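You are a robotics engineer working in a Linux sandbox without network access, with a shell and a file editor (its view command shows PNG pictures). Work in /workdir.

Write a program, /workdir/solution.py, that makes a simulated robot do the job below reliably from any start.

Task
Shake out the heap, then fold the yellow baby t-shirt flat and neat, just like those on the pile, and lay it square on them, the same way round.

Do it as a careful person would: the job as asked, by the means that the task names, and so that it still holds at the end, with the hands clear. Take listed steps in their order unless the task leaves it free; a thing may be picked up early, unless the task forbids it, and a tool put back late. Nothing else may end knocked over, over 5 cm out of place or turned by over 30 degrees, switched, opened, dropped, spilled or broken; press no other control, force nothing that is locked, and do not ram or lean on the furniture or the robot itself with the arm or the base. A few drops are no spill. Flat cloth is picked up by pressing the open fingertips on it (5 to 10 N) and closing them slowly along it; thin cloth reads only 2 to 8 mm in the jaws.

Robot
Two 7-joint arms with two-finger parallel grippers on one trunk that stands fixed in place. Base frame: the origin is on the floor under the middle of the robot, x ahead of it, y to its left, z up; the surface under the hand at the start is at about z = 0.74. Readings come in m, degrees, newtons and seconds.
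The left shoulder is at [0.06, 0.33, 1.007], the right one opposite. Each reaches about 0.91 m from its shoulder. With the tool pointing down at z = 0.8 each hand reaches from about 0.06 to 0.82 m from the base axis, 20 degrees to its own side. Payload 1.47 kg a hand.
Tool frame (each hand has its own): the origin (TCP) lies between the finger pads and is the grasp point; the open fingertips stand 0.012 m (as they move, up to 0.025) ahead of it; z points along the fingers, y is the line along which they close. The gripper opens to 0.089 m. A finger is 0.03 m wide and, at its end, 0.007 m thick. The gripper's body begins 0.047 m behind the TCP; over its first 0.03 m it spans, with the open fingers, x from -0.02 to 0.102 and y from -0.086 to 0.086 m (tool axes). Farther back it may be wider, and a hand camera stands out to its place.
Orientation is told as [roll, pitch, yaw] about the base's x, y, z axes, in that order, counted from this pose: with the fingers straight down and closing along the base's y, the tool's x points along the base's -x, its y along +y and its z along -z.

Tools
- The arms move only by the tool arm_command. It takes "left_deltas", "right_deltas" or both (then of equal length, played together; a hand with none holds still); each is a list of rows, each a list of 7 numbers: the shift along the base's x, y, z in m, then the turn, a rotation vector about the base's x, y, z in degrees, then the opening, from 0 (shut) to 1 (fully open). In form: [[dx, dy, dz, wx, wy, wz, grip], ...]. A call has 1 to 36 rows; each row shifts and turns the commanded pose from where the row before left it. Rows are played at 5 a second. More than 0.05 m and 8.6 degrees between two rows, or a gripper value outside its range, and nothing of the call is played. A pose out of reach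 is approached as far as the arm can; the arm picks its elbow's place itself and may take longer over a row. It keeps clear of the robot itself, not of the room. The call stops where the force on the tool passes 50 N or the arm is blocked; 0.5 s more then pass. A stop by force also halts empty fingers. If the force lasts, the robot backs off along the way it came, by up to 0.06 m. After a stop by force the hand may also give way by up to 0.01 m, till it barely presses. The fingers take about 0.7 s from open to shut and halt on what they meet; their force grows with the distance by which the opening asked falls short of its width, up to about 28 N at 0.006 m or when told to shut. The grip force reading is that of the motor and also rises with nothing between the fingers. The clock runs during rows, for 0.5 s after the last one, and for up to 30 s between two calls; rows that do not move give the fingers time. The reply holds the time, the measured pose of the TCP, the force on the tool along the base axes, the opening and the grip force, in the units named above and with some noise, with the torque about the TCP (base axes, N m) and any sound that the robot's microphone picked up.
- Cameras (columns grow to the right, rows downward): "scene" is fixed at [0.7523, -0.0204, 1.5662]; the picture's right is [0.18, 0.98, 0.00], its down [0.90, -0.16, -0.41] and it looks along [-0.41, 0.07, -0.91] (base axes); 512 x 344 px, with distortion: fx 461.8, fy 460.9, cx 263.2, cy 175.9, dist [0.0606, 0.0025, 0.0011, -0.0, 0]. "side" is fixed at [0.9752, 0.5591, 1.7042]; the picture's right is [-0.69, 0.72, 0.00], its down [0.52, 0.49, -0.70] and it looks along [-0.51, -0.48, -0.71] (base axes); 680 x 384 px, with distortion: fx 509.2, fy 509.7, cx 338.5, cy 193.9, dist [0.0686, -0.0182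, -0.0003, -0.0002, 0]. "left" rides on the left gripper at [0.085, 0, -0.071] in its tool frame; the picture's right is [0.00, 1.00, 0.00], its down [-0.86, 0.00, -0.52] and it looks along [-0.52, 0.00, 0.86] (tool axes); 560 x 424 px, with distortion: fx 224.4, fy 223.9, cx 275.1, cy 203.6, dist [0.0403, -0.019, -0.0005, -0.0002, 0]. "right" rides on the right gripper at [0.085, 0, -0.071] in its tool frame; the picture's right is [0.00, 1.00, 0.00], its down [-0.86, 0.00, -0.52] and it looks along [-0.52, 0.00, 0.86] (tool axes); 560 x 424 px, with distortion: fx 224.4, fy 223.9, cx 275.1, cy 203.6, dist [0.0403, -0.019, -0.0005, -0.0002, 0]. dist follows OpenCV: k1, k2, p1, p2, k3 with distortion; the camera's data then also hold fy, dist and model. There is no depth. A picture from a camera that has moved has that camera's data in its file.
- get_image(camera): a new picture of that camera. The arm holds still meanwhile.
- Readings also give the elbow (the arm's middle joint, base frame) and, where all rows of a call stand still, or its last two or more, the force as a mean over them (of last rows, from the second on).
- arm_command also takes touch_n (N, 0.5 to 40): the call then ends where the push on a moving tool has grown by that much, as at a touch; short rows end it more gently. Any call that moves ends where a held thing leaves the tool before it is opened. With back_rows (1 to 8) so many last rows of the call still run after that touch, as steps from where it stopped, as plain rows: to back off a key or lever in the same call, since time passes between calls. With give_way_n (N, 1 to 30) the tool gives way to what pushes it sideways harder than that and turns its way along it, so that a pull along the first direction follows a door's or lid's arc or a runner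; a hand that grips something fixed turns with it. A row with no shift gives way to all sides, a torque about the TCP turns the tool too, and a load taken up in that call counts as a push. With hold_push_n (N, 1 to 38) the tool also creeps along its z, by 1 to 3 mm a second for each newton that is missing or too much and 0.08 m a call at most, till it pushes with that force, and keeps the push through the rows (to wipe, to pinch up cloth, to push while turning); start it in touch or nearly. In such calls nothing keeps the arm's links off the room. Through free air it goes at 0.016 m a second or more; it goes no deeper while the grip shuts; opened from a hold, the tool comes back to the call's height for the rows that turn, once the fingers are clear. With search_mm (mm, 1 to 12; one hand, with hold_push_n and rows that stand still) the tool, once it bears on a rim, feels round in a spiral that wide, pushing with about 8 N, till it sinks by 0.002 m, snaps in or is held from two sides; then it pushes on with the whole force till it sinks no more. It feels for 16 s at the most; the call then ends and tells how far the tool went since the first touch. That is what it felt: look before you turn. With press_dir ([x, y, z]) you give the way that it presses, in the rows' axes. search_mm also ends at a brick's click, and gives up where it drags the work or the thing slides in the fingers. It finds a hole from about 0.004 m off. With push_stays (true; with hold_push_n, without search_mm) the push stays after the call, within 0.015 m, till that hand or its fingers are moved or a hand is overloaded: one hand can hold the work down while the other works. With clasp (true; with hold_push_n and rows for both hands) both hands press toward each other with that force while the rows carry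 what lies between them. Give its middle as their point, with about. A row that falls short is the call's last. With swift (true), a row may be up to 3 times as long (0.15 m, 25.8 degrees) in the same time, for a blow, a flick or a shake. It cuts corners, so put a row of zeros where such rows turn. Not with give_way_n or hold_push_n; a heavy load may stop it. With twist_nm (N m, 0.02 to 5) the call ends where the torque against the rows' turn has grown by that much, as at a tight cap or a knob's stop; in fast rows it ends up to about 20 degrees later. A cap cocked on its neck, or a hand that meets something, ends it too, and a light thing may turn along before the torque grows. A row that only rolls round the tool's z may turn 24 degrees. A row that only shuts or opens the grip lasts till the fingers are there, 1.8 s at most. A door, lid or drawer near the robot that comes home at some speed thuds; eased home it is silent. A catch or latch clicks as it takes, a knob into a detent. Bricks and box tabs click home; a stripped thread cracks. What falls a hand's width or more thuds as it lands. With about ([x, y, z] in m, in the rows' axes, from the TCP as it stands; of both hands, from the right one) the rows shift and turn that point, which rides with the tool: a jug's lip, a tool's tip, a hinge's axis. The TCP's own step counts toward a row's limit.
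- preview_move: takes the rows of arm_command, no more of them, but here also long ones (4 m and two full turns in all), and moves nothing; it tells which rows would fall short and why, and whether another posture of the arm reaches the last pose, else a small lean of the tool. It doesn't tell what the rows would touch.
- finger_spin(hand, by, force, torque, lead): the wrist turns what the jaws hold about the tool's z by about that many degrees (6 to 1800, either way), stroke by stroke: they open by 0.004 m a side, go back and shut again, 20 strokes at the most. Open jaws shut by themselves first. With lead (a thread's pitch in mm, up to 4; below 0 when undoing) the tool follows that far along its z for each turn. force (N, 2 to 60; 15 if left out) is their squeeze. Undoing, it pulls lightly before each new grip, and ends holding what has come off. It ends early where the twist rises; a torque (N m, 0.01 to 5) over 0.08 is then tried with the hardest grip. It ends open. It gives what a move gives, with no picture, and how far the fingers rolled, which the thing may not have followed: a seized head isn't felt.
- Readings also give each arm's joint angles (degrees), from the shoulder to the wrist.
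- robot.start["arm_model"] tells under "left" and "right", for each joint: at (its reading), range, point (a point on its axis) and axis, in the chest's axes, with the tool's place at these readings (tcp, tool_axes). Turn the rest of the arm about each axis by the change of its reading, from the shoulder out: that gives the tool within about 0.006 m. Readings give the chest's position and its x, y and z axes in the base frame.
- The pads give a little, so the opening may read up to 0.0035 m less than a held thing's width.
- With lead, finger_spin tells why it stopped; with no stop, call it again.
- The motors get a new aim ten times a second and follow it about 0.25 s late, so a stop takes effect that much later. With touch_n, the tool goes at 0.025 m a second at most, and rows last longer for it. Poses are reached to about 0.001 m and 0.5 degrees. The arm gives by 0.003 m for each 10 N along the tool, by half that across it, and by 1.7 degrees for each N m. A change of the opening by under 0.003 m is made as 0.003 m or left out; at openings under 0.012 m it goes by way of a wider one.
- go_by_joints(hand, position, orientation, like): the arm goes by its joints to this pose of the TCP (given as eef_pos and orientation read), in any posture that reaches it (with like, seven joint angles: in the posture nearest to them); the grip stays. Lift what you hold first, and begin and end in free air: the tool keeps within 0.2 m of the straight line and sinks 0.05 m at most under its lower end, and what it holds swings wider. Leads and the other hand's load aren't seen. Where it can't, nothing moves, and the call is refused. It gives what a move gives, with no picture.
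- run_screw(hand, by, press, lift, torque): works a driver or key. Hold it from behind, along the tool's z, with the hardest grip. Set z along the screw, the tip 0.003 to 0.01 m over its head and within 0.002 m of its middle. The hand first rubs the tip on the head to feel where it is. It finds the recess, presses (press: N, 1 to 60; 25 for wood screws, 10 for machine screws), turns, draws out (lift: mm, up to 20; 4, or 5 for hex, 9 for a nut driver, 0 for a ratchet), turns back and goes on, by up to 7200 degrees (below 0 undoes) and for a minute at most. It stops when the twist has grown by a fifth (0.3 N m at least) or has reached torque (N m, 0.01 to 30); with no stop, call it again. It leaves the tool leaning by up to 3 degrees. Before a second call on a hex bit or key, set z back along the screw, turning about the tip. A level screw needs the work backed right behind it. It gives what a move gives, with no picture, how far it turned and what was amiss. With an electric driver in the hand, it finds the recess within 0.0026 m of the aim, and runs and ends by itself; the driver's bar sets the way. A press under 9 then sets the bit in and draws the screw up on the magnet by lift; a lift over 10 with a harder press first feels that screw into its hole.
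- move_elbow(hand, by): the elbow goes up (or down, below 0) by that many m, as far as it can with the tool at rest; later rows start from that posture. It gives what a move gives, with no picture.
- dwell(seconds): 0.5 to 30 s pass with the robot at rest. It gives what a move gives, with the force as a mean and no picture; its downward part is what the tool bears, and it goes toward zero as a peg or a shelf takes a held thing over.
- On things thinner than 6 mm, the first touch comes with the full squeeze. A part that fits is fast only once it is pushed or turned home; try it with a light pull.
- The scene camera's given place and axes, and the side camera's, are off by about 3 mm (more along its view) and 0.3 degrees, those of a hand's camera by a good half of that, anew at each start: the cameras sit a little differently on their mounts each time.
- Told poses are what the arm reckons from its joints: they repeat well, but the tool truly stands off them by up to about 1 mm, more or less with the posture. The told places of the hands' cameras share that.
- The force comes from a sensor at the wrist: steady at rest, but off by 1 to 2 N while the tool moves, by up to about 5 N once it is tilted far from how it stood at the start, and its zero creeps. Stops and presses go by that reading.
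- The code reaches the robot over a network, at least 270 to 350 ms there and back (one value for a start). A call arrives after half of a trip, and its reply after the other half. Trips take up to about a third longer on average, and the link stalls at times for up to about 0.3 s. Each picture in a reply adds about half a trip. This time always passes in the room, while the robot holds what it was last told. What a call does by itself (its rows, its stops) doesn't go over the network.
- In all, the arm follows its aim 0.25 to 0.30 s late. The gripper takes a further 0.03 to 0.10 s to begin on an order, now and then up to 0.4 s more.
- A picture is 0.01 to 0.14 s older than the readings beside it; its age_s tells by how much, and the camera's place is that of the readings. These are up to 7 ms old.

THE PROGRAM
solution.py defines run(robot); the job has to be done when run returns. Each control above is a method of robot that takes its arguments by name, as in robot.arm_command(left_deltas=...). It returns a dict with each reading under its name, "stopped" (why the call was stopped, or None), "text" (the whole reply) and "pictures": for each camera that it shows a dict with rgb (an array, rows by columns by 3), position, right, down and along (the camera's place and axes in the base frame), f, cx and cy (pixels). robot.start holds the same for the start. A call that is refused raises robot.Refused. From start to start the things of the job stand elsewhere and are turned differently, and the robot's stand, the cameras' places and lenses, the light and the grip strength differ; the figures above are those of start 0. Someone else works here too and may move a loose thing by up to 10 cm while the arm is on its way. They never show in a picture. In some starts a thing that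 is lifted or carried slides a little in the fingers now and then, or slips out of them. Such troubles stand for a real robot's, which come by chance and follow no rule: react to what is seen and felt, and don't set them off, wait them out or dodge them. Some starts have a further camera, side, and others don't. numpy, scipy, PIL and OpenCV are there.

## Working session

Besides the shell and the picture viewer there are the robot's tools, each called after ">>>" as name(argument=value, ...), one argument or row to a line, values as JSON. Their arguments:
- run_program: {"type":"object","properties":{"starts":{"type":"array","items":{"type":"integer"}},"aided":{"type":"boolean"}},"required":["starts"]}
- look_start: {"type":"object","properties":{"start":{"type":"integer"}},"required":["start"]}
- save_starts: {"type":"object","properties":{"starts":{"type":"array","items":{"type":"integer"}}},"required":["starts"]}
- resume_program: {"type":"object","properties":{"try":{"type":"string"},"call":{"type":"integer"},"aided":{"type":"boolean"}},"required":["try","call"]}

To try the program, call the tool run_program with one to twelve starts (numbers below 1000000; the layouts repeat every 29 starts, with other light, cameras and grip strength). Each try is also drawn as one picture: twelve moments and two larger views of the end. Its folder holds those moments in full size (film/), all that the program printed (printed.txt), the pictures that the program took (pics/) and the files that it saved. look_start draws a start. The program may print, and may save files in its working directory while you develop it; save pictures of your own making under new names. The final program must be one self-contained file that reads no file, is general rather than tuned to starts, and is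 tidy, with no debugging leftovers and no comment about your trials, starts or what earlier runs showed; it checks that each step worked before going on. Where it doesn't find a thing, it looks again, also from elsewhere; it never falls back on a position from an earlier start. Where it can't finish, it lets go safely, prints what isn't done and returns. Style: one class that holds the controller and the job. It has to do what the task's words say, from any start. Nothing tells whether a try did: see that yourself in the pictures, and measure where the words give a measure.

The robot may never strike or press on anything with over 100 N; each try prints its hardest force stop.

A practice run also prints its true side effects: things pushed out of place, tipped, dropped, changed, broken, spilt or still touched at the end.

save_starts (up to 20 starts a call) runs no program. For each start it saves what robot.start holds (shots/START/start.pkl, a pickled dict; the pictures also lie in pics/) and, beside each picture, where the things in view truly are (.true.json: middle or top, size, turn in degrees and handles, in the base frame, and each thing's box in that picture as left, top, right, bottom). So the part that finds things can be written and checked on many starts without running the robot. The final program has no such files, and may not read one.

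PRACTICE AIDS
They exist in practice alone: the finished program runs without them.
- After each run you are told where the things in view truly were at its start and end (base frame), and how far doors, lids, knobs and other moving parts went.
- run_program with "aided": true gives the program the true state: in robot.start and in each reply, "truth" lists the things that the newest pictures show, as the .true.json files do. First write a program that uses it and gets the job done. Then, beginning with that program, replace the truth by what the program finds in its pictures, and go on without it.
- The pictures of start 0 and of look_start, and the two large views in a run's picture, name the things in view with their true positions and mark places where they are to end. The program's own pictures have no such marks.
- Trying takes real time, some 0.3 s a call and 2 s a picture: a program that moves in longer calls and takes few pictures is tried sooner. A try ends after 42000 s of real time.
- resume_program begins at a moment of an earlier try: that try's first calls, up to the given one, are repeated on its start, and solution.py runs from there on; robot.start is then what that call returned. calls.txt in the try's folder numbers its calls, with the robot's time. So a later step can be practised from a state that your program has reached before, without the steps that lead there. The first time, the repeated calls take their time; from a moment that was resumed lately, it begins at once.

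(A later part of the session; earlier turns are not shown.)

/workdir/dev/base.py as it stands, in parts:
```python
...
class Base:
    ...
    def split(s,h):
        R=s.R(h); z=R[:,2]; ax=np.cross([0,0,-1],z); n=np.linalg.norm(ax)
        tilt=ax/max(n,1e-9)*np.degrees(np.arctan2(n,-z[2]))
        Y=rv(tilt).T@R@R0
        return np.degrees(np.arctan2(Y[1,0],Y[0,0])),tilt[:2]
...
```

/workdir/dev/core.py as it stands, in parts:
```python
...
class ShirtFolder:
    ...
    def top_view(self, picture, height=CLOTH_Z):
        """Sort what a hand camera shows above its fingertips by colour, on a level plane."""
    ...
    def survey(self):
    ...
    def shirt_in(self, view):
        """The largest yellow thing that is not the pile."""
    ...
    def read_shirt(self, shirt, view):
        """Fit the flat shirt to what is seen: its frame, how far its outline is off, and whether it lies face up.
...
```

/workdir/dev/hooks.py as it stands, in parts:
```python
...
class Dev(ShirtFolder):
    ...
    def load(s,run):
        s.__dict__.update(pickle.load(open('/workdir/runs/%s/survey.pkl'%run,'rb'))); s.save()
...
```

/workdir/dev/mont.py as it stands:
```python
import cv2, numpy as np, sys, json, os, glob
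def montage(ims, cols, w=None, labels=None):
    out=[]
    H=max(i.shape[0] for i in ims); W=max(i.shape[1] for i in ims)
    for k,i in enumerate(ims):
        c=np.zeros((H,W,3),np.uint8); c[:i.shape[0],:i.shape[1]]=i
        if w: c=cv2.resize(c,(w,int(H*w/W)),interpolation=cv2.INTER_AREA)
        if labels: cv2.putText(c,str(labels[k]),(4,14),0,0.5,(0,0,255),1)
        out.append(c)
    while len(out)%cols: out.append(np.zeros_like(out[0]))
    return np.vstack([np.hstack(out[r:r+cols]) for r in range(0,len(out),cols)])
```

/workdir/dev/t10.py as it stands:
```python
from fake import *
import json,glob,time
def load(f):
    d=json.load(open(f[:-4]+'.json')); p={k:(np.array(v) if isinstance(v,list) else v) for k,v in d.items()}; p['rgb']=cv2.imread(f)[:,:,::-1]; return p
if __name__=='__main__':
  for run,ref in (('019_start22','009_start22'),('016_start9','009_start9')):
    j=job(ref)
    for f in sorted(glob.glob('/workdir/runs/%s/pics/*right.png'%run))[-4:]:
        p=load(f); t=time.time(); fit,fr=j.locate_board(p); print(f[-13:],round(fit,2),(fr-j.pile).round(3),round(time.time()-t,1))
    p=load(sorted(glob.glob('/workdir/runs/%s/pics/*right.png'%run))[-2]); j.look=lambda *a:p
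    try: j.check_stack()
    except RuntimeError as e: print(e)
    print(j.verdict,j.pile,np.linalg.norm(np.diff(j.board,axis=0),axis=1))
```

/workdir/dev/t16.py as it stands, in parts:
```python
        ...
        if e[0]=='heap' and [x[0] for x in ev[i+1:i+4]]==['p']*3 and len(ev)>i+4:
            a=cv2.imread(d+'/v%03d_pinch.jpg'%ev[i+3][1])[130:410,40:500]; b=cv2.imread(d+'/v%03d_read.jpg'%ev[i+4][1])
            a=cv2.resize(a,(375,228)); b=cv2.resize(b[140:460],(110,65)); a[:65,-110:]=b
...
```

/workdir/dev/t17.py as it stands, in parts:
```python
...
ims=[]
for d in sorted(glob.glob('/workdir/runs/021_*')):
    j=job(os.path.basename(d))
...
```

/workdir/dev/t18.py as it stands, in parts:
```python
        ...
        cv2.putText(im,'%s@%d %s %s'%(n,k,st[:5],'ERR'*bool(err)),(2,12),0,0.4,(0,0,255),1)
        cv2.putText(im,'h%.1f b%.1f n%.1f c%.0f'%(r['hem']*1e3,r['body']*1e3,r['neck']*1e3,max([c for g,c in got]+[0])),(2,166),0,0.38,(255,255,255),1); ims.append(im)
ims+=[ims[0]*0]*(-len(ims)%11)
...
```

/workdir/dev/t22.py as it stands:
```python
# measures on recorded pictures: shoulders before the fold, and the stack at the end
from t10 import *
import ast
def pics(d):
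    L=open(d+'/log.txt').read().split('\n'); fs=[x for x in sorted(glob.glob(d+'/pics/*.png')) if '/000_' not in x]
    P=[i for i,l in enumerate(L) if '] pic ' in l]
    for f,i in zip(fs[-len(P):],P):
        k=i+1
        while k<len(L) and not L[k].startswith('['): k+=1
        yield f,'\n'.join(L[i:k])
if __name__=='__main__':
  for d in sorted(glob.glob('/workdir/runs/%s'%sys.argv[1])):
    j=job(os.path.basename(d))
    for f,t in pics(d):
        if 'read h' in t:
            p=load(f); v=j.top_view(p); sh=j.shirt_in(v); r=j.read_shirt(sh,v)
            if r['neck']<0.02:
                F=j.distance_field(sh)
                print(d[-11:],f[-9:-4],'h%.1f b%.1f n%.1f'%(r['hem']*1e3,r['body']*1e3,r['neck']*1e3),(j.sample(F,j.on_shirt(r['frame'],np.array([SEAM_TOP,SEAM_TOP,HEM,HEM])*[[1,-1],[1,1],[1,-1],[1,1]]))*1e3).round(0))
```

>>> run_program(
  starts=[30,32,34,35,37,38,39,42,44,45,46,47],
  aided=true,
)

```text
start 30: the program ran to its end; ended at 556 s after 204 calls; force stops 0; side effects: bt tee is still touched; picture: runs/024_start30/film.png
truly, at the start (base frame, m): yellow baby t-shirt middle [0.432, 0.086, 0.762], its own corners (two of the hem, then the upper outer ends) [[0.406, 0.038, 0.742], [0.374, 0.097, 0.742], [0.401, 0.133, 0.741], [0.501, 0.01, 0.741]], the middle of its top edge [0.423, 0.115, 0.77], 28% lying open; folded baby t-shirt middle [0.419, -0.295, 0.779], turned -72.0 degrees; folded baby t-shirt middle [0.426, -0.283, 0.759], turned -74.0 degrees; display board middle [0.423, -0.289, 0.744], turned -73.0 degrees
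truly, at the end (base frame, m): yellow baby t-shirt middle [0.518, 0.129, 0.772], its own corners (two of the hem, then the upper outer ends) [[0.513, 0.289, 0.865], [0.52, 0.189, 0.742], [0.438, -0.032, 0.761], [0.557, 0.159, 0.741]], the middle of its top edge [0.523, 0.018, 0.742], 42% lying open; folded baby t-shirt middle [0.426, -0.283, 0.759], turned -74.0 degrees; display board middle [0.423, -0.289, 0.744], turned -73.0 degrees; folded baby t-shirt middle [0.419, -0.295, 0.779], turned -72.0 degrees
Starting over: forced
ERR Watchdog()

start 32: the program ran to its end; ended at 355 s after 130 calls; force stops 0; side effects: none; picture: runs/024_start32/film.png
truly, at the start (base frame, m): yellow baby t-shirt middle [0.456, 0.084, 0.771], its own corners (two of the hem, then the upper outer ends) [[0.506, 0.116, 0.742], [0.462, 0.107, 0.742], [0.371, 0.125, 0.744], [0.489, -0.017, 0.741]], the middle of its top edge [0.378, 0.033, 0.75], 25% lying open; folded baby t-shirt middle [0.465, -0.294, 0.779], turned -64.0 degrees; folded baby t-shirt middle [0.471, -0.281, 0.759], turned -67.0 degrees; display board middle [0.468, -0.287, 0.744], turned -65.0 degrees
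truly, at the end (base frame, m): yellow baby t-shirt middle [0.461, -0.291, 0.802], its own corners (two of the hem, then the upper outer ends) [[0.501, -0.21, 0.795], [0.539, -0.317, 0.794], [0.516, -0.295, 0.793], [0.492, -0.268, 0.798]], the middle of its top edge [0.547, -0.25, 0.787], 31% lying open; folded baby t-shirt middle [0.465, -0.294, 0.779], turned -64.0 degrees; folded baby t-shirt middle [0.471, -0.281, 0.759], turned -67.0 degrees; display board middle [0.468, -0.287, 0.744], turned -65.0 degrees
The shirt lies folded on the pile.

start 34: the program ran to its end; ended at 310 s after 121 calls; force stops 0; side effects: none; picture: runs/024_start34/film.png
truly, at the start (base frame, m): yellow baby t-shirt middle [0.558, 0.021, 0.762], its own corners (two of the hem, then the upper outer ends) [[0.531, -0.027, 0.742], [0.501, 0.033, 0.742], [0.529, 0.068, 0.741], [0.625, -0.057, 0.741]], the middle of its top edge [0.551, 0.05, 0.77], 28% lying open; folded baby t-shirt middle [0.508, -0.434, 0.779], turned -87.0 degrees; folded baby t-shirt middle [0.517, -0.43, 0.759], turned -90.0 degrees; display board middle [0.513, -0.429, 0.744], turned -88.0 degrees
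truly, at the end (base frame, m): yellow baby t-shirt middle [0.491, -0.43, 0.802], its own corners (two of the hem, then the upper outer ends) [[0.538, -0.405, 0.791], [0.554, -0.481, 0.802], [0.511, -0.494, 0.806], [0.522, -0.439, 0.807]], the middle of its top edge [0.585, -0.419, 0.791], 30% lying open; folded baby t-shirt middle [0.508, -0.434, 0.779], turned -87.0 degrees; folded baby t-shirt middle [0.517, -0.43, 0.759], turned -90.0 degrees; display board middle [0.513, -0.429, 0.744], turned -88.0 degrees
The shirt lies folded on the pile.

start 35: the program ran to its end; ended at 585 s after 210 calls; force stops 0; side effects: bt tee is still touched; picture: runs/024_start35/film.png
truly, at the start (base frame, m): yellow baby t-shirt middle [0.475, 0.016, 0.771], its own corners (two of the hem, then the upper outer ends) [[0.529, 0.042, 0.742], [0.485, 0.038, 0.742], [0.396, 0.067, 0.744], [0.496, -0.088, 0.741]], the middle of its top edge [0.392, -0.025, 0.75], 25% lying open; folded baby t-shirt middle [0.47, -0.413, 0.779], turned -99.0 degrees; folded baby t-shirt middle [0.478, -0.416, 0.759], turned -102.0 degrees; display board middle [0.476, -0.408, 0.744], turned -101.0 degrees
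truly, at the end (base frame, m): yellow baby t-shirt middle [0.518, -0.038, 0.747], its own corners (two of the hem, then the upper outer ends) [[0.504, 0.137, 0.756], [0.644, 0.118, 0.745], [0.628, -0.115, 0.741], [0.468, -0.123, 0.757]], the middle of its top edge [0.484, -0.196, 0.743], 73% lying open; folded baby t-shirt middle [0.478, -0.416, 0.759], turned -102.0 degrees; display board middle [0.476, -0.409, 0.744], turned -101.0 degrees; folded baby t-shirt middle [0.47, -0.413, 0.779], turned -99.0 degrees
Starting over: forced
ERR Watchdog()

start 37: the program ran to its end; ended at 317 s after 116 calls; force stops 0; side effects: none; picture: runs/024_start37/film.png
truly, at the start (base frame, m): yellow baby t-shirt middle [0.461, 0.053, 0.771], its own corners (two of the hem, then the upper outer ends) [[0.512, 0.083, 0.742], [0.468, 0.076, 0.742], [0.377, 0.097, 0.744], [0.49, -0.049, 0.741]], the middle of its top edge [0.382, 0.005, 0.75], 25% lying open; folded baby t-shirt middle [0.505, -0.373, 0.779], turned -116.0 degrees; folded baby t-shirt middle [0.513, -0.375, 0.759], turned -119.0 degrees; display board middle [0.513, -0.371, 0.744], turned -117.0 degrees
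truly, at the end (base frame, m): yellow baby t-shirt middle [0.492, -0.36, 0.802], its own corners (two of the hem, then the upper outer ends) [[0.574, -0.371, 0.794], [0.512, -0.414, 0.793], [0.501, -0.406, 0.8], [0.502, -0.347, 0.804]], the middle of its top edge [0.587, -0.399, 0.791], 32% lying open; folded baby t-shirt middle [0.505, -0.373, 0.779], turned -116.0 degrees; folded baby t-shirt middle [0.513, -0.375, 0.759], turned -119.0 degrees; display board middle [0.513, -0.371, 0.744], turned -117.0 degrees
The shirt lies folded on the pile.

start 38: the program ran to its end; ended at 604 s after 215 calls; force stops 0; side effects: bt tee is still touched; picture: runs/024_start38/film.png
truly, at the start (base frame, m): yellow baby t-shirt middle [0.559, 0.063, 0.762], its own corners (two of the hem, then the upper outer ends) [[0.536, 0.014, 0.742], [0.501, 0.072, 0.742], [0.527, 0.109, 0.741], [0.632, -0.01, 0.741]], the middle of its top edge [0.55, 0.092, 0.77], 28% lying open; folded baby t-shirt middle [0.553, -0.352, 0.779], turned -57.0 degrees; folded baby t-shirt middle [0.557, -0.341, 0.759], turned -59.0 degrees; display board middle [0.555, -0.345, 0.744], turned -58.0 degrees
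truly, at the end (base frame, m): yellow baby t-shirt middle [0.521, -0.011, 1.137], its own corners (two of the hem, then the upper outer ends) [[0.5, 0.216, 1.185], [0.517, 0.082, 1.008], [0.523, -0.159, 1.073], [0.533, 0.013, 1.038]], the middle of its top edge [0.534, -0.159, 1.165], 16% lying open
Starting over: the shirt does not lie square on the pile
ERR Watchdog()

start 39: the program ran to its end; ended at 369 s after 132 calls; force stops 0; side effects: none; picture: runs/024_start39/film.png
truly, at the start (base frame, m): yellow baby t-shirt middle [0.568, 0.048, 0.762], its own corners (two of the hem, then the upper outer ends) [[0.591, 0.097, 0.742], [0.626, 0.04, 0.742], [0.601, 0.003, 0.741], [0.495, 0.12, 0.741]], the middle of its top edge [0.578, 0.02, 0.77], 28% lying open; folded baby t-shirt middle [0.609, -0.361, 0.779], turned -107.0 degrees; folded baby t-shirt middle [0.618, -0.365, 0.759], turned -109.0 degrees; display board middle [0.616, -0.358, 0.744], turned -108.0 degrees
truly, at the end (base frame, m): yellow baby t-shirt middle [0.591, -0.35, 0.801], its own corners (two of the hem, then the upper outer ends) [[0.64, -0.316, 0.792], [0.614, -0.432, 0.796], [0.594, -0.386, 0.803], [0.634, -0.309, 0.804]], the middle of its top edge [0.692, -0.386, 0.791], 33% lying open; folded baby t-shirt middle [0.609, -0.361, 0.779], turned -107.0 degrees; folded baby t-shirt middle [0.618, -0.365, 0.759], turned -109.0 degrees; display board middle [0.616, -0.358, 0.744], turned -108.0 degrees
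The shirt lies folded on the pile.

start 42: the program ran to its end; ended at 479 s after 172 calls; force stops 0; side effects: none; picture: runs/024_start42/film.png
truly, at the start (base frame, m): yellow baby t-shirt middle [0.587, 0.014, 0.762], its own corners (two of the hem, then the upper outer ends) [[0.559, -0.032, 0.742], [0.531, 0.028, 0.742], [0.56, 0.063, 0.741], [0.651, -0.066, 0.741]], the middle of its top edge [0.581, 0.043, 0.77], 28% lying open; folded baby t-shirt middle [0.535, -0.335, 0.779], turned -83.0 degrees; folded baby t-shirt middle [0.545, -0.326, 0.759], turned -86.0 degrees; display board middle [0.54, -0.33, 0.744], turned -84.0 degrees
truly, at the end (base frame, m): yellow baby t-shirt middle [0.518, -0.334, 0.802], its own corners (two of the hem, then the upper outer ends) [[0.587, -0.313, 0.792], [0.582, -0.361, 0.793], [0.527, -0.36, 0.798], [0.509, -0.319, 0.806]], the middle of its top edge [0.615, -0.323, 0.791], 30% lying open; folded baby t-shirt middle [0.535, -0.335, 0.779], turned -83.0 degrees; folded baby t-shirt middle [0.545, -0.326, 0.759], turned -86.0 degrees; display board middle [0.54, -0.33, 0.744], turned -84.0 degrees
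The shirt lies folded on the pile.

start 44: the program ran to its end; ended at 552 s after 197 calls; force stops 0; side effects: bt tee is still touched; picture: runs/024_start44/film.png
truly, at the start (base frame, m): yellow baby t-shirt middle [0.563, 0.093, 0.762], its own corners (two of the hem, then the upper outer ends) [[0.541, 0.043, 0.742], [0.505, 0.1, 0.742], [0.53, 0.137, 0.741], [0.637, 0.021, 0.741]], the middle of its top edge [0.553, 0.121, 0.77], 28% lying open; folded baby t-shirt middle [0.551, -0.276, 0.779], turned -99.0 degrees; folded baby t-shirt middle [0.56, -0.282, 0.759], turned -101.0 degrees; display board middle [0.557, -0.272, 0.744], turned -100.0 degrees
truly, at the end (base frame, m): yellow baby t-shirt middle [0.475, 0.041, 0.751], its own corners (two of the hem, then the upper outer ends) [[0.579, 0.155, 0.742], [0.413, 0.25, 0.75], [0.584, 0.062, 0.747], [0.54, -0.109, 0.752]], the middle of its top edge [0.454, -0.113, 0.752], 49% lying open; folded baby t-shirt middle [0.551, -0.276, 0.779], turned -99.0 degrees; folded baby t-shirt middle [0.56, -0.282, 0.759], turned -101.0 degrees; display board middle [0.557, -0.272, 0.744], turned -100.0 degrees
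Starting over: forced
ERR Watchdog()

start 45: the program ran to its end; ended at 575 s after 214 calls; force stops 0; side effects: bt tee is still touched; picture: runs/024_start45/film.png
truly, at the start (base frame, m): yellow baby t-shirt middle [0.518, 0.026, 0.762], its own corners (two of the hem, then the upper outer ends) [[0.485, -0.018, 0.742], [0.462, 0.045, 0.742], [0.494, 0.077, 0.741], [0.574, -0.06, 0.741]], the middle of its top edge [0.513, 0.056, 0.77], 28% lying open; folded baby t-shirt middle [0.414, -0.388, 0.779], turned -101.0 degrees; folded baby t-shirt middle [0.422, -0.39, 0.759], turned -103.0 degrees; display board middle [0.42, -0.384, 0.744], turned -102.0 degrees
truly, at the end (base frame, m): yellow baby t-shirt middle [0.518, -0.091, 0.783], its own corners (two of the hem, then the upper outer ends) [[0.516, -0.066, 0.744], [0.607, 0.014, 0.742], [0.5, 0.001, 0.745], [0.492, -0.278, 0.87]], the middle of its top edge [0.512, -0.13, 0.747], 32% lying open; folded baby t-shirt middle [0.414, -0.388, 0.779], turned -101.0 degrees; folded baby t-shirt middle [0.422, -0.39, 0.759], turned -103.0 degrees; display board middle [0.42, -0.384, 0.744], turned -102.0 degrees
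Starting over: the shirt does not lie square on the pile
ERR Watchdog()

start 46: the program ran to its end; ended at 351 s after 130 calls; force stops 0; side effects: none; picture: runs/024_start46/film.png
truly, at the start (base frame, m): yellow baby t-shirt middle [0.531, 0.033, 0.762], its own corners (two of the hem, then the upper outer ends) [[0.5, -0.012, 0.742], [0.475, 0.05, 0.742], [0.506, 0.083, 0.741], [0.591, -0.051, 0.741]], the middle of its top edge [0.526, 0.062, 0.77], 28% lying open
truly, at the end (base frame, m): yellow baby t-shirt middle [0.502, -0.438, 0.802], its own corners (two of the hem, then the upper outer ends) [[0.563, -0.39, 0.795], [0.568, -0.464, 0.795], [0.499, -0.479, 0.798], [0.549, -0.437, 0.802]], the middle of its top edge [0.597, -0.422, 0.791], 30% lying open; folded baby t-shirt middle [0.519, -0.436, 0.779], turned -78.0 degrees; folded baby t-shirt middle [0.528, -0.425, 0.759], turned -81.0 degrees; display board middle [0.524, -0.43, 0.744], turned -79.0 degrees
The shirt lies folded on the pile.

start 47: the program ran to its end; ended at 564 s after 208 calls; force stops 0; side effects: bt tee is still touched; picture: runs/024_start47/film.png
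truly, at the start (base frame, m): yellow baby t-shirt middle [0.579, 0.039, 0.762], its own corners (two of the hem, then the upper outer ends) [[0.552, -0.008, 0.742], [0.522, 0.052, 0.742], [0.551, 0.087, 0.741], [0.645, -0.04, 0.741]], the middle of its top edge [0.572, 0.068, 0.77], 28% lying open; folded baby t-shirt middle [0.576, -0.388, 0.779], turned -80.0 degrees; folded baby t-shirt middle [0.584, -0.377, 0.759], turned -82.0 degrees; display board middle [0.58, -0.382, 0.744], turned -81.0 degrees
truly, at the end (base frame, m): yellow baby t-shirt middle [0.584, 0.126, 0.793], its own corners (two of the hem, then the upper outer ends) [[0.589, 0.018, 0.742], [0.573, 0.155, 0.763], [0.549, 0.211, 0.844], [0.584, -0.004, 0.755]], the middle of its top edge [0.509, 0.163, 0.792], 24% lying open; folded baby t-shirt middle [0.584, -0.377, 0.759], turned -82.0 degrees; display board middle [0.58, -0.382, 0.744], turned -81.0 degrees; folded baby t-shirt middle [0.576, -0.388, 0.779], turned -80.0 degrees
Starting over: the shirt does not lie square on the pile
Starting over: the trailing cloth was not found
Starting over: the hands would meet
Starting over: the trailing cloth was not found
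ERR Watchdog()
```

```bash
cd /workdir; cp dev/core.py dev/core_024.py; cat > dev/endq.py <<'E'
import sys,glob,re,ast,pickle,numpy as np
from hem import fr
E
cat > dev/endq.py <<'E'
import sys,glob,re,ast,pickle,numpy as np
def fr(f,p):
    a=np.radians(f[2]); R=np.array([[np.cos(a),np.sin(a)],[-np.sin(a),np.cos(a)]]); p=np.array(p); return np.c_[(p[:,:2]-f[:2])@R.T,p[:,2]-.789]*1e3
for d in sorted(glob.glob('/workdir/runs/%s'%sys.argv[1])):
    L=open(d+'/log.txt').read().split('\n'); pile=pickle.load(open(d+'/survey.pkl','rb'))['pile']
    print(d.split('start')[-1],*[':'.join(l.split()[1:3]) for l in L if 'STEP' in l or 'LETGO' in l])
    for a,l in zip(L,L[1:]):
        if l.startswith('    truth [{'):
            t=ast.literal_eval(l[10:])[0]; c=fr(pile,t['corners']); c=c[np.argsort(c[:,0])]; b=c[:2][np.argsort(c[:2,1])]; f=c[2:][np.argsort(c[2:,1])]
            print('   top %d mid(%d,%d,%d) neck(%d,%d)'%(round((t['top_z']-.789)*1e3),*fr(pile,[t['centre']])[0].round(),*fr(pile,[t['neck']])[0,:2]),'back',*['(%d,%d,%d)'%tuple(x) for x in b],'front',*['(%d,%d)'%tuple(x[:2]) for x in f],a[12:].replace(', ',',')[:70])
E
python3 dev/endq.py '024_*'; python3 dev/hem.py '024_*'; python3 - <<'E'
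import sys,glob,cv2,os
sys.path.insert(0,'/workdir/dev')
from mont import montage
ims=[];names=[]
for d in sorted(glob.glob('/workdir/runs/024_*')):
    fs=[sorted(glob.glob(d+'/v*_mid.jpg'))[0],sorted(glob.glob(d+'/v*_end.jpg'))[0]]
    ims+=[cv2.resize(cv2.imread(f),(320,320),interpolation=cv2.INTER_CUBIC) for f in fs]; names+=[d[-2:]+' '+os.path.basename(f) for f in fs]
cv2.imwrite('/workdir/viz/a.jpg',montage(ims,6,320,names),[1,88])
E
```

```text
30 heap:t10 cuffs:t102 hem:t143 fold:t178 cuffs:t431 heap:t462
   top 38 mid(-5,-1,16) neck(92,-2) back (-74,-64,1) (-75,64,25) front (75,-87) (88,74) [[-1,1],[2,-5]] [6,4] 1 [4,3,3] None
   top 34 mid(-6,0,15) neck(92,-2) back (-87,-63,21) (-79,64,21) front (75,-87) (87,75) [[3,1],[1,-5]] [5,5] -1 [4,2,1] None
   top 33 mid(-6,0,15) neck(91,-1) back (-86,-64,21) (-80,64,21) front (75,-87) (86,76) [[4,1],[0,-4]] [3,3] 0 [4,2,1] None
   top 34 mid(-8,-1,13) neck(93,-2) back (-89,-65,22) (-82,65,22) front (75,-86) (87,77) [[4,0],[3,-4]] [4,4] -1 [5,3,1] None
32 heap:t11 cuffs:t98 turn:t130 hem:t166 fold:t206
   top 37 mid(-3,-1,16) neck(89,0) back (-75,-71,31) (-72,77,17) front (79,-86) (82,74) [[-7,1],[3,6]] [9,3] -1 [6,4,1] None
   top 37 mid(-3,-1,15) neck(89,0) back (-80,-69,27) (-76,75,11) front (79,-86) (82,74) [[-5,1],[4,6]] [9,3] 0 [6,6,1] None
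   top 36 mid(-4,0,14) neck(88,0) back (-80,-69,26) (-77,75,11) front (79,-86) (82,74) [[-4,2],[4,6]] [7,2] -1 [5,4,1] None
   top 30 mid(-4,0,13) neck(91,0) back (-80,-68,27) (-77,75,11) front (79,-86) (82,75) [[-4,1],[4,7]] [8,4] 2 [6,5,1] None
34 heap:t13 turn:t95 hem:t131 fold:t167
   top 40 mid(-16,1,17) neck(74,10) back (-77,-74,22) (-84,67,27) front (70,-66) (68,70) [[3,-8],[-10,7]] [-11,9] 7 [3,5,1] None
   top 39 mid(-16,1,16) neck(74,8) back (-78,-76,16) (-88,67,20) front (69,-67) (68,69) [[4,-8],[-10,7]] [-11,9] 9 [1,3,1] None
   top 38 mid(-17,0,15) neck(72,6) back (-80,-76,15) (-91,67,19) front (66,-69) (69,67) [[5,-8],[-12,7]] [-15,9] 5 [1,3,1] None
   top 31 mid(-16,1,13) neck(78,9) back (-80,-76,15) (-92,68,17) front (71,-67) (70,70) [[6,-8],[-7,8]] [-14,9] 9 [1,3,2] None
35 heap:t12 cuffs:t96 turn:t132 hem:t169 fold:t204 cuffs:t456 turn:t492 hem:t527 fold:t562
   top 40 mid(-10,-1,16) neck(81,1) back (-76,-69,17) (-76,76,29) front (73,-91) (77,69) [[-3,8],[-3,-1]] [0,4] -1 [6,5,2] None
   top 39 mid(-10,-1,15) neck(81,1) back (-76,-72,4) (-80,75,25) front (73,-91) (77,69) [[-1,7],[-3,0]] [0,6] -1 [5,4,3] None
   top 37 mid(-10,-1,15) neck(81,1) back (-76,-72,4) (-82,74,16) front (72,-90) (77,70) [[1,7],[-4,0]] [-2,6] -1 [5,4,3] None
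   top 31 mid(-10,-1,13) neck(87,2) back (-76,-72,4) (-84,75,15) front (73,-91) (81,71) [[1,7],[1,0]] [0,6] 0 [5,3,3] None
37 heap:t14 turn:t96 hem:t132 fold:t163
   top 40 mid(-18,4,16) neck(83,12) back (-87,-66,23) (-84,70,19) front (63,-81) (87,59) [[3,0],[-2,8]] [-3,12] 6 [3,7,2] None
   top 39 mid(-18,4,15) neck(83,12) back (-89,-68,12) (-86,70,15) front (63,-81) (87,59) [[5,0],[-3,9]] [-5,12] 7 [2,6,2] None
   top 35 mid(-19,3,14) neck(81,11) back (-91,-67,10) (-87,70,14) front (62,-82) (87,57) [[5,1],[-4,9]] [-7,11] 4 [3,5,3] None
   top 34 mid(-19,3,13) neck(83,12) back (-91,-67,10) (-88,71,12) front (63,-82) (87,59) [[6,1],[-2,10]] [-7,11] 4 [2,5,4] None
38 heap:t11 turn:t98 hem:t134 hem:t174 fold:t213 cuffs:t474 heap:t508
   top 40 mid(-25,-1,16) neck(65,-3) back (-91,-77,29) (-86,71,23) front (48,-79) (50,72) [[10,3],[-12,-1]] [-21,0] 2 the shirt does not lie square on the pile
   top 36 mid(-26,0,14) neck(65,-3) back (-97,-77,20) (-92,72,13) front (49,-80) (50,72) [[10,3],[-11,-1]] [-23,-2] 4 the shirt does not lie square on the pile
   top 32 mid(-27,-1,13) neck(65,-3) back (-99,-77,16) (-93,72,12) front (49,-80) (51,71) [[11,4],[-11,-1]] [-25,-1] 2 the shirt does not lie square on the pile
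   top 32 mid(-27,-1,12) neck(66,-3) back (-99,-77,16) (-94,72,11) front (51,-80) (51,71) [[11,5],[-11,-1]] [-25,-1] 2 the shirt does not lie square on the pile
39 heap:t11 turn:t97 turn:t136 turn:t176 fold:t212
   top 37 mid(-19,2,15) neck(87,-1) back (-88,-73,27) (-87,83,21) front (68,-87) (81,66) [[8,2],[-2,2]] [-2,-1] -2 [3,1,2] None
   top 34 mid(-19,2,14) neck(87,-1) back (-91,-74,21) (-90,84,10) front (68,-87) (80,66) [[9,2],[-3,1]] [-4,-1] -2 [2,3,1] None
   top 32 mid(-20,2,13) neck(87,-1) back (-91,-74,20) (-91,83,8) front (68,-87) (80,66) [[9,2],[-2,0]] [-3,-1] -2 [3,3,1] None
   top 32 mid(-19,2,12) neck(88,-1) back (-92,-74,19) (-91,83,8) front (69,-87) (81,67) [[9,2],[0,0]] [-1,-1] 1 [2,2,1] None
42 heap:t12 cuffs:t94 heap:t126 turn:t245 hem:t287 fold:t325
   top 41 mid(-17,2,16) neck(78,2) back (-87,-74,24) (-83,73,15) front (58,-78) (73,70) [[4,-6],[-9,-5]] [-8,3] 1 [3,1,3] None
   top 38 mid(-17,2,15) neck(78,3) back (-88,-75,15) (-84,74,9) front (58,-77) (73,70) [[4,-6],[-9,-4]] [-10,3] 1 [3,2,2] None
   top 36 mid(-18,2,14) neck(79,4) back (-88,-75,15) (-85,75,7) front (60,-78) (72,70) [[5,-6],[-9,-3]] [-10,5] 5 [2,3,2] None
   top 31 mid(-17,2,13) neck(80,3) back (-88,-75,15) (-85,75,7) front (61,-80) (68,79) [[5,-5],[-7,-1]] [-12,6] 0 [3,1,2] None
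44 heap:t10 cuffs:t103 hem:t137 fold:t175 heap:t440
   top 36 mid(-6,1,15) neck(91,5) back (-77,-68,16) (-75,78,22) front (86,-71) (81,80) [[-2,-2],[3,6]] [7,7] 4 [6,1,1] None
   top 34 mid(-6,1,14) neck(91,5) back (-81,-71,11) (-76,79,17) front (86,-71) (81,80) [[1,-3],[3,6]] [7,7] 4 [7,1,1] None
   top 33 mid(-6,1,14) neck(91,5) back (-81,-71,11) (-77,79,16) front (85,-71) (81,80) [[1,-3],[2,7]] [5,9] 1 [7,1,2] None
   top 31 mid(-6,1,12) neck(93,6) back (-80,-72,11) (-77,80,16) front (88,-71) (81,82) [[1,-2],[5,8]] [7,9] 5 [7,1,2] None
45 heap:t13 turn:t98 hem:t136 hem:t170 fold:t202 cuffs:t462 heap:t499
   top 34 mid(-23,4,14) neck(61,13) back (-88,-74,26) (-79,77,24) front (51,-71) (60,67) [[8,-7],[-13,5]] [-26,11] 1 the shirt does not lie square on the pile
   top 33 mid(-24,4,13) neck(61,13) back (-91,-75,17) (-86,79,18) front (51,-71) (60,67) [[9,-8],[-13,5]] [-26,9] 1 the shirt does not lie square on the pile
   top 32 mid(-24,4,13) neck(61,12) back (-92,-75,17) (-86,80,18) front (51,-72) (60,67) [[9,-8],[-12,5]] [-26,9] 2 the shirt does not lie square on the pile
   top 32 mid(-24,4,12) neck(61,12) back (-92,-75,17) (-87,80,17) front (50,-72) (60,65) [[10,-7],[-13,5]] [-26,9] 4 the shirt does not lie square on the pile
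46 heap:t13 cuffs:t99 turn:t134 hem:t172 fold:t209
   top 39 mid(-15,-1,16) neck(77,0) back (-84,-70,29) (-84,71,18) front (74,-69) (63,74) [[4,-1],[-9,2]] [-5,-1] 0 [1,5,2] None
   top 39 mid(-15,-1,15) neck(77,0) back (-89,-71,8) (-89,72,11) front (74,-69) (63,74) [[7,-2],[-9,2]] [-5,1] 1 [2,5,1] None
   top 39 mid(-16,-1,14) neck(77,0) back (-90,-72,7) (-89,72,11) front (74,-69) (62,73) [[7,-2],[-9,2]] [-7,0] 0 [2,6,1] None
   top 35 mid(-15,-1,13) neck(81,-3) back (-90,-72,6) (-89,72,11) front (76,-72) (79,58) [[7,-1],[-5,1]] [-7,0] 1 [2,4,1] None
47 heap:t13 turn:t100 hem:t141 hem:t176 fold:t218 the:trailing heap:t433 the:hands heap:t481 the:trailing heap:t525
   top 41 mid(-24,0,16) neck(59,0) back (-90,-72,23) (-80,78,28) front (48,-84) (65,48) [[7,2],[-11,6]] [-29,4] 4 the shirt does not lie square on the pile
   top 36 mid(-25,0,14) neck(59,0) back (-93,-74,15) (-84,78,23) front (49,-85) (66,47) [[9,3],[-11,6]] [-31,3] 5 the shirt does not lie square on the pile
   top 35 mid(-25,0,14) neck(58,0) back (-94,-74,15) (-87,78,22) front (49,-85) (28,82) [[10,3],[-11,6]] [-31,3] 5 the shirt does not lie square on the pile
   top 33 mid(-25,0,13) neck(61,0) back (-94,-74,15) (-87,78,22) front (46,-85) (67,46) [[10,4],[-11,5]] [-31,3] 6 the shirt does not lie square on the pile
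 30 (  -5, -29, 15) (   3,  20, 15) | ( 345, -28,  9) ( 340,  31,  6) | H(  63,  35, 87) (  74, -48, 95) n(110,2,79) | E(  48,  31, 54) (  43, -53, 60) n(92,-2)
 32 (  -1, -32, 12) (   6,  22, 23) | ( 334, -38,  5) ( 336,  23,  4) | H(  65,  49, 91) (  65, -49, 91) n(97,-2,75) | E(  63,  52, 56) (  51, -55, 54) n(89,0)
 34 (   7, -16, 11) (   9,  14, 12) | ( 336, -27, 24) ( 343,  14, 10) | H(  49,  21,104) (  74, -48, 92) n(107,4,84) | E(  29,  24, 51) (  42, -50, 67) n(74,10)
 35 (   0, -24, 15) (   5,  18, 15) | ( 338, -31,  6) ( 334,  24,  3) | H(  66,  30, 94) (  74, -71, 88) n(102,5,80) | E(  34,  31, 56) (  52, -70, 55) n(81,1)
 37 (  -2, -26, 12) (  11,  11, 14) | ( 338, -30, 11) ( 324,  15,  6) | H(  84,  23, 93) (  60, -34,102) n(99,9,78) | E(  57,  33, 55) (  23, -34, 52) n(83,12)
 38 (  -1, -20, 11) (  11,  32, 14) | ( 341, -33, 21) ( 330,  21,  4) | H(  57,  36, 98) (  68, -45,102) n(81,-5,90) | E(  54,  42, 52) (  39, -43, 55) n(65,-3)
 39 (  28, -23,  9) (  25,  38,  6) | ( 279, -25, 22) ( 293,  37, 18) | H(  78,  45,137) (  73, -55,113) n(114,11,89) | E(  17,  49, 53) (  25, -69, 59) n(87,-1)
 42 (   4, -17,  9) (   6,  13, 13) | ( 335, -23, 12) ( 332,  17,  4) | H(  67,  18,101) (  69, -33,105) n(94,2,82) | E(  52,  14, 55) (  41, -29, 56) n(78,2)
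 44 (   2, -36, 11) (   5,  11, 14) | ( 340, -43,  8) ( 334,  24,  3) | H(  67,  46, 92) (  68, -45, 95) n(94,2,73) | E(  64,  47, 56) (  46, -46, 61) n(91,5)
 45 (  -7, -22, 14) (   1,  20, 13) | ( 356, -30,  2) ( 338,  27,  8) | H(  83,  25, 87) (  76, -32, 98) n(92,9,98) | E(  67,  33, 55) (  46, -22, 59) n(61,13)
 46 (   0, -20, 12) (   6,  19, 10) | ( 337, -29, 12) ( 318,  27, 14) | H(  69,  35, 97) (  76, -42,108) n(85,-2,87) | E(  51,  33, 63) (  42, -38, 56) n(77,0)
 47 (   1, -34, 23) (  -5,  19, 13) | ( 347, -40,  3) ( 339,  28,  2) | H(  79,  23, 98) (  76, -43, 90) n(110,-7,107) | E(  52,  24, 55) (  60, -38, 56) n(59,0)
```

View /workdir/viz/a.jpg

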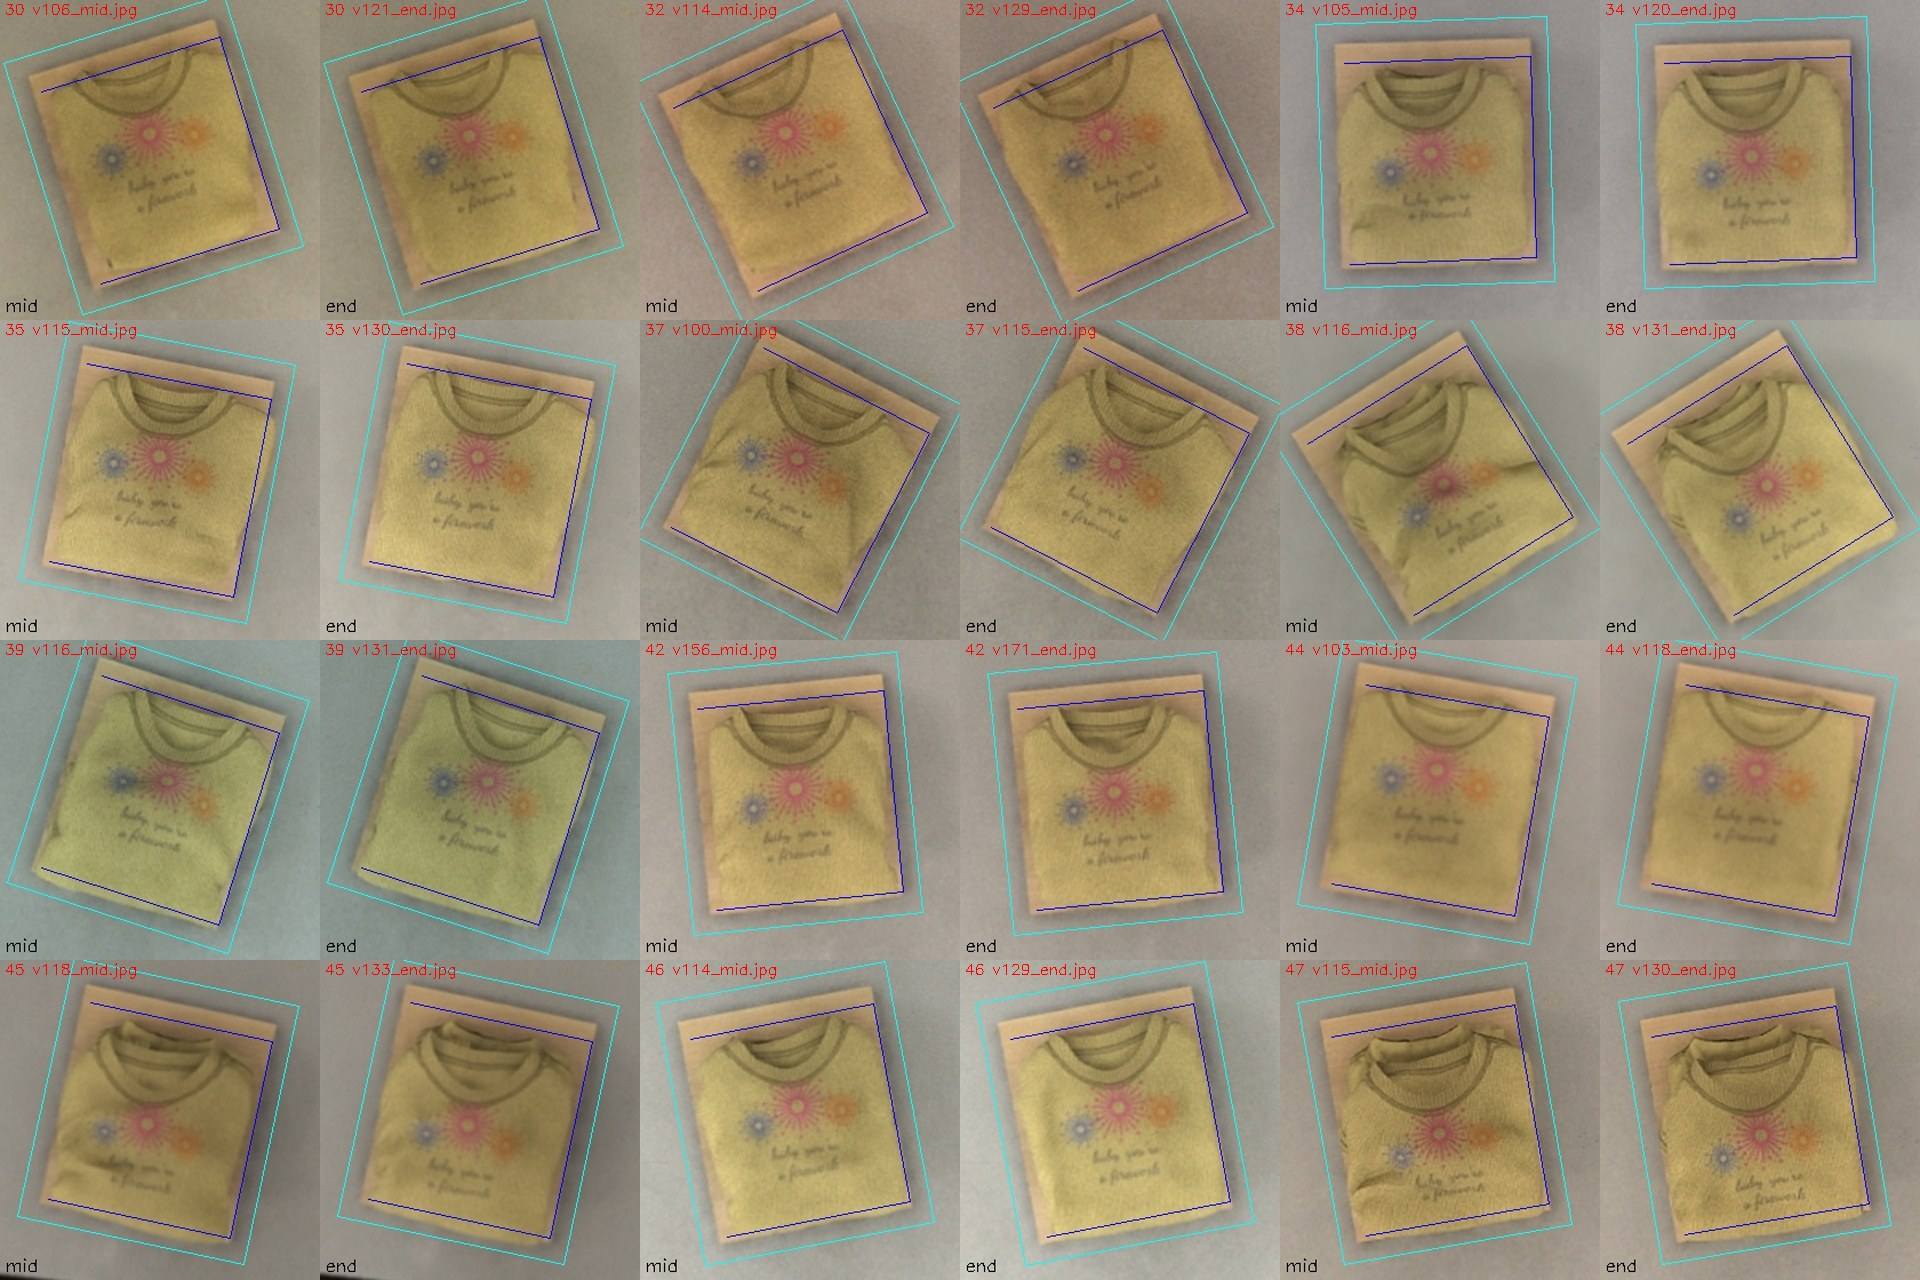

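```bash
cd /workdir; cat > dev/seq.py <<'E'
import sys,glob,cv2,os,re
sys.path.insert(0,'/workdir/dev')
from mont import montage
ims=[];names=[]; R=int(sys.argv[3]) if len(sys.argv)>3 else 3
for n in sys.argv[2].split(','):
    d=f'/workdir/runs/{sys.argv[1]}_start{n}'
    F=sorted(glob.glob(d+'/v*_fold.jpg'))[:3]
    fs=[f for f in sorted(glob.glob(d+'/v*_read.jpg')) if f<F[0]][-R:]
    fs=fs[:1]*(R-len(fs))+fs+F[1:]
    fs+=fs[-1:]*(R+2-len(fs))
    ims+=[cv2.resize(cv2.imread(f),(400,400))[40:] for f in fs]; names+=[n+' '+os.path.basename(f) for f in fs]
cv2.imwrite('/workdir/viz/a.jpg',montage(ims,int(sys.argv[4]) if len(sys.argv)>4 else R+2,int(sys.argv[5]) if len(sys.argv)>5 else 380,names),[1,88])
E
python3 dev/seq.py 024 38,45,47,39
```

```text
(no output)
```

View /workdir/viz/a.jpg

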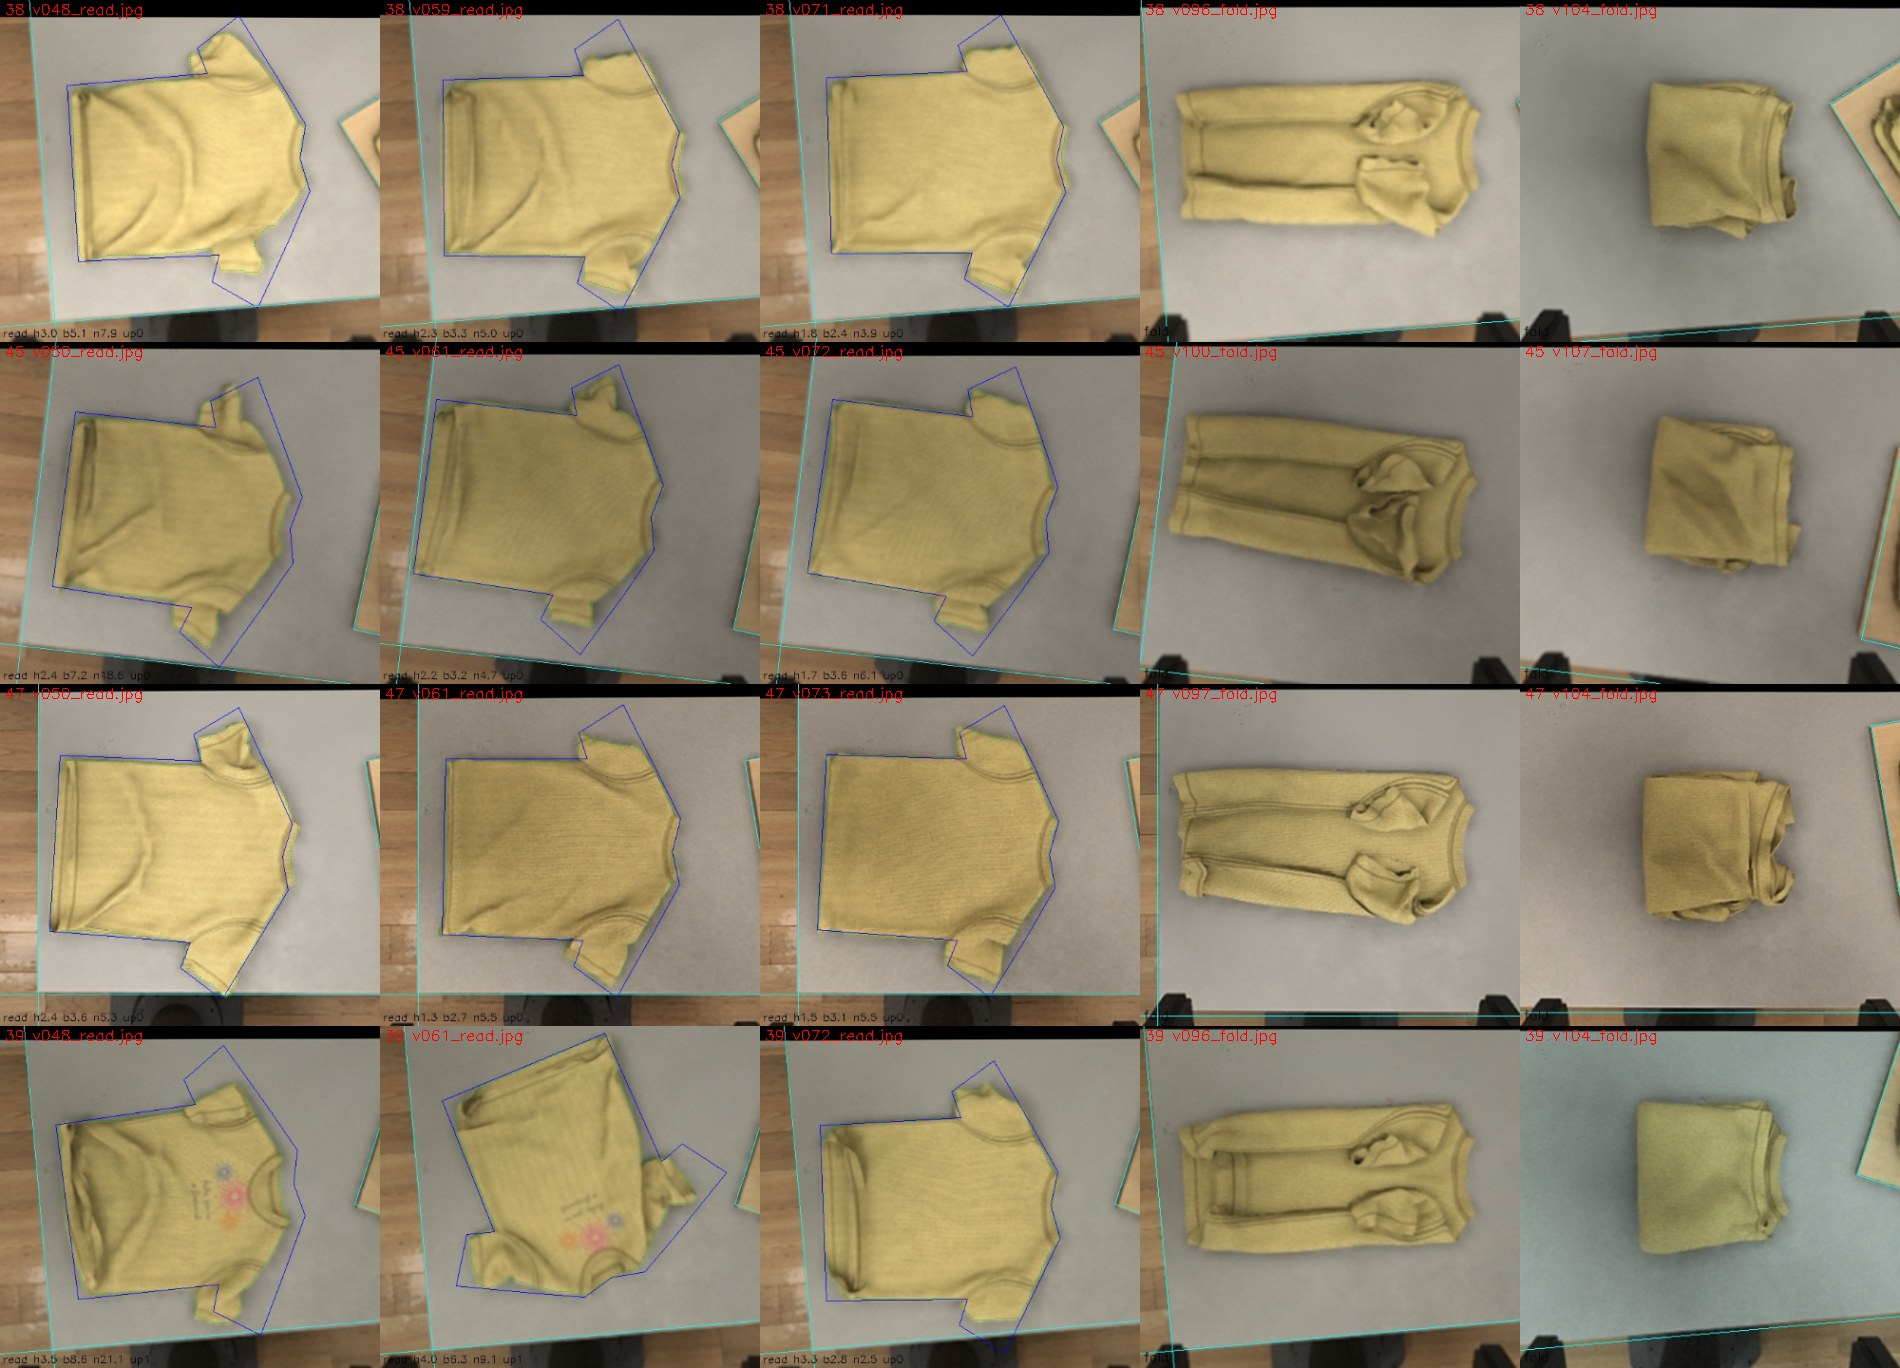

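```bash
cd /workdir/dev; python3 - <<'E'
from t22 import *
from mont import montage
ims=[];names=[]
for d in sorted(glob.glob('/workdir/runs/021_*')):
    j=job(os.path.basename(d)); prev=None
    for f,t in pics(d):
        if 'read h' in t:
            p=load(f); v=j.top_view(p); sh=j.shirt_in(v); r=j.read_shirt(sh,v); k=int(t[1:t.index(']')])
            if r['neck']<0.02 and prev and prev[1]['neck']>0.04:
                print(d[-7:],k,'before up',prev[1]['face_up'],'after up',r['face_up'],'h%.1f b%.1f n%.1f c%.0f'%(r['hem']*1e3,r['body']*1e3,r['neck']*1e3,r['corners']*1e3))
                for q in(prev[0],k): ims.append(cv2.imread(d+'/v%03d_read.jpg'%q)[50:]); names.append(d[-2:]+' %d'%q)
            prev=k,r
cv2.imwrite('/workdir/viz/a.jpg',montage(ims,6,300,names),[1,88])
E
```

```text
start11 53 before up False after up False h2.7 b2.3 n1.6 c4
start12 94 before up True after up True h1.4 b2.2 n3.1 c2
start18 116 before up True after up True h1.4 b1.4 n1.5 c4
start19 114 before up False after up True h3.9 b4.9 n4.8 c21
start20 100 before up True after up True h3.9 b3.6 n2.6 c-1
start21 97 before up False after up False h1.7 b2.7 n4.3 c6
start23 50 before up False after up False h1.2 b3.1 n5.9 c11
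start24 99 before up True after up True h3.1 b2.4 n1.1 c3
start25 54 before up False after up False h1.7 b2.7 n3.4 c2
start25 79 before up False after up False h5.0 b8.1 n15.7 c25
start25 134 before up False after up False h2.6 b2.4 n1.9 c3
start27 111 before up True after up True h2.3 b2.4 n2.5 c4
_start7 53 before up True after up True h1.6 b2.0 n2.4 c6
```

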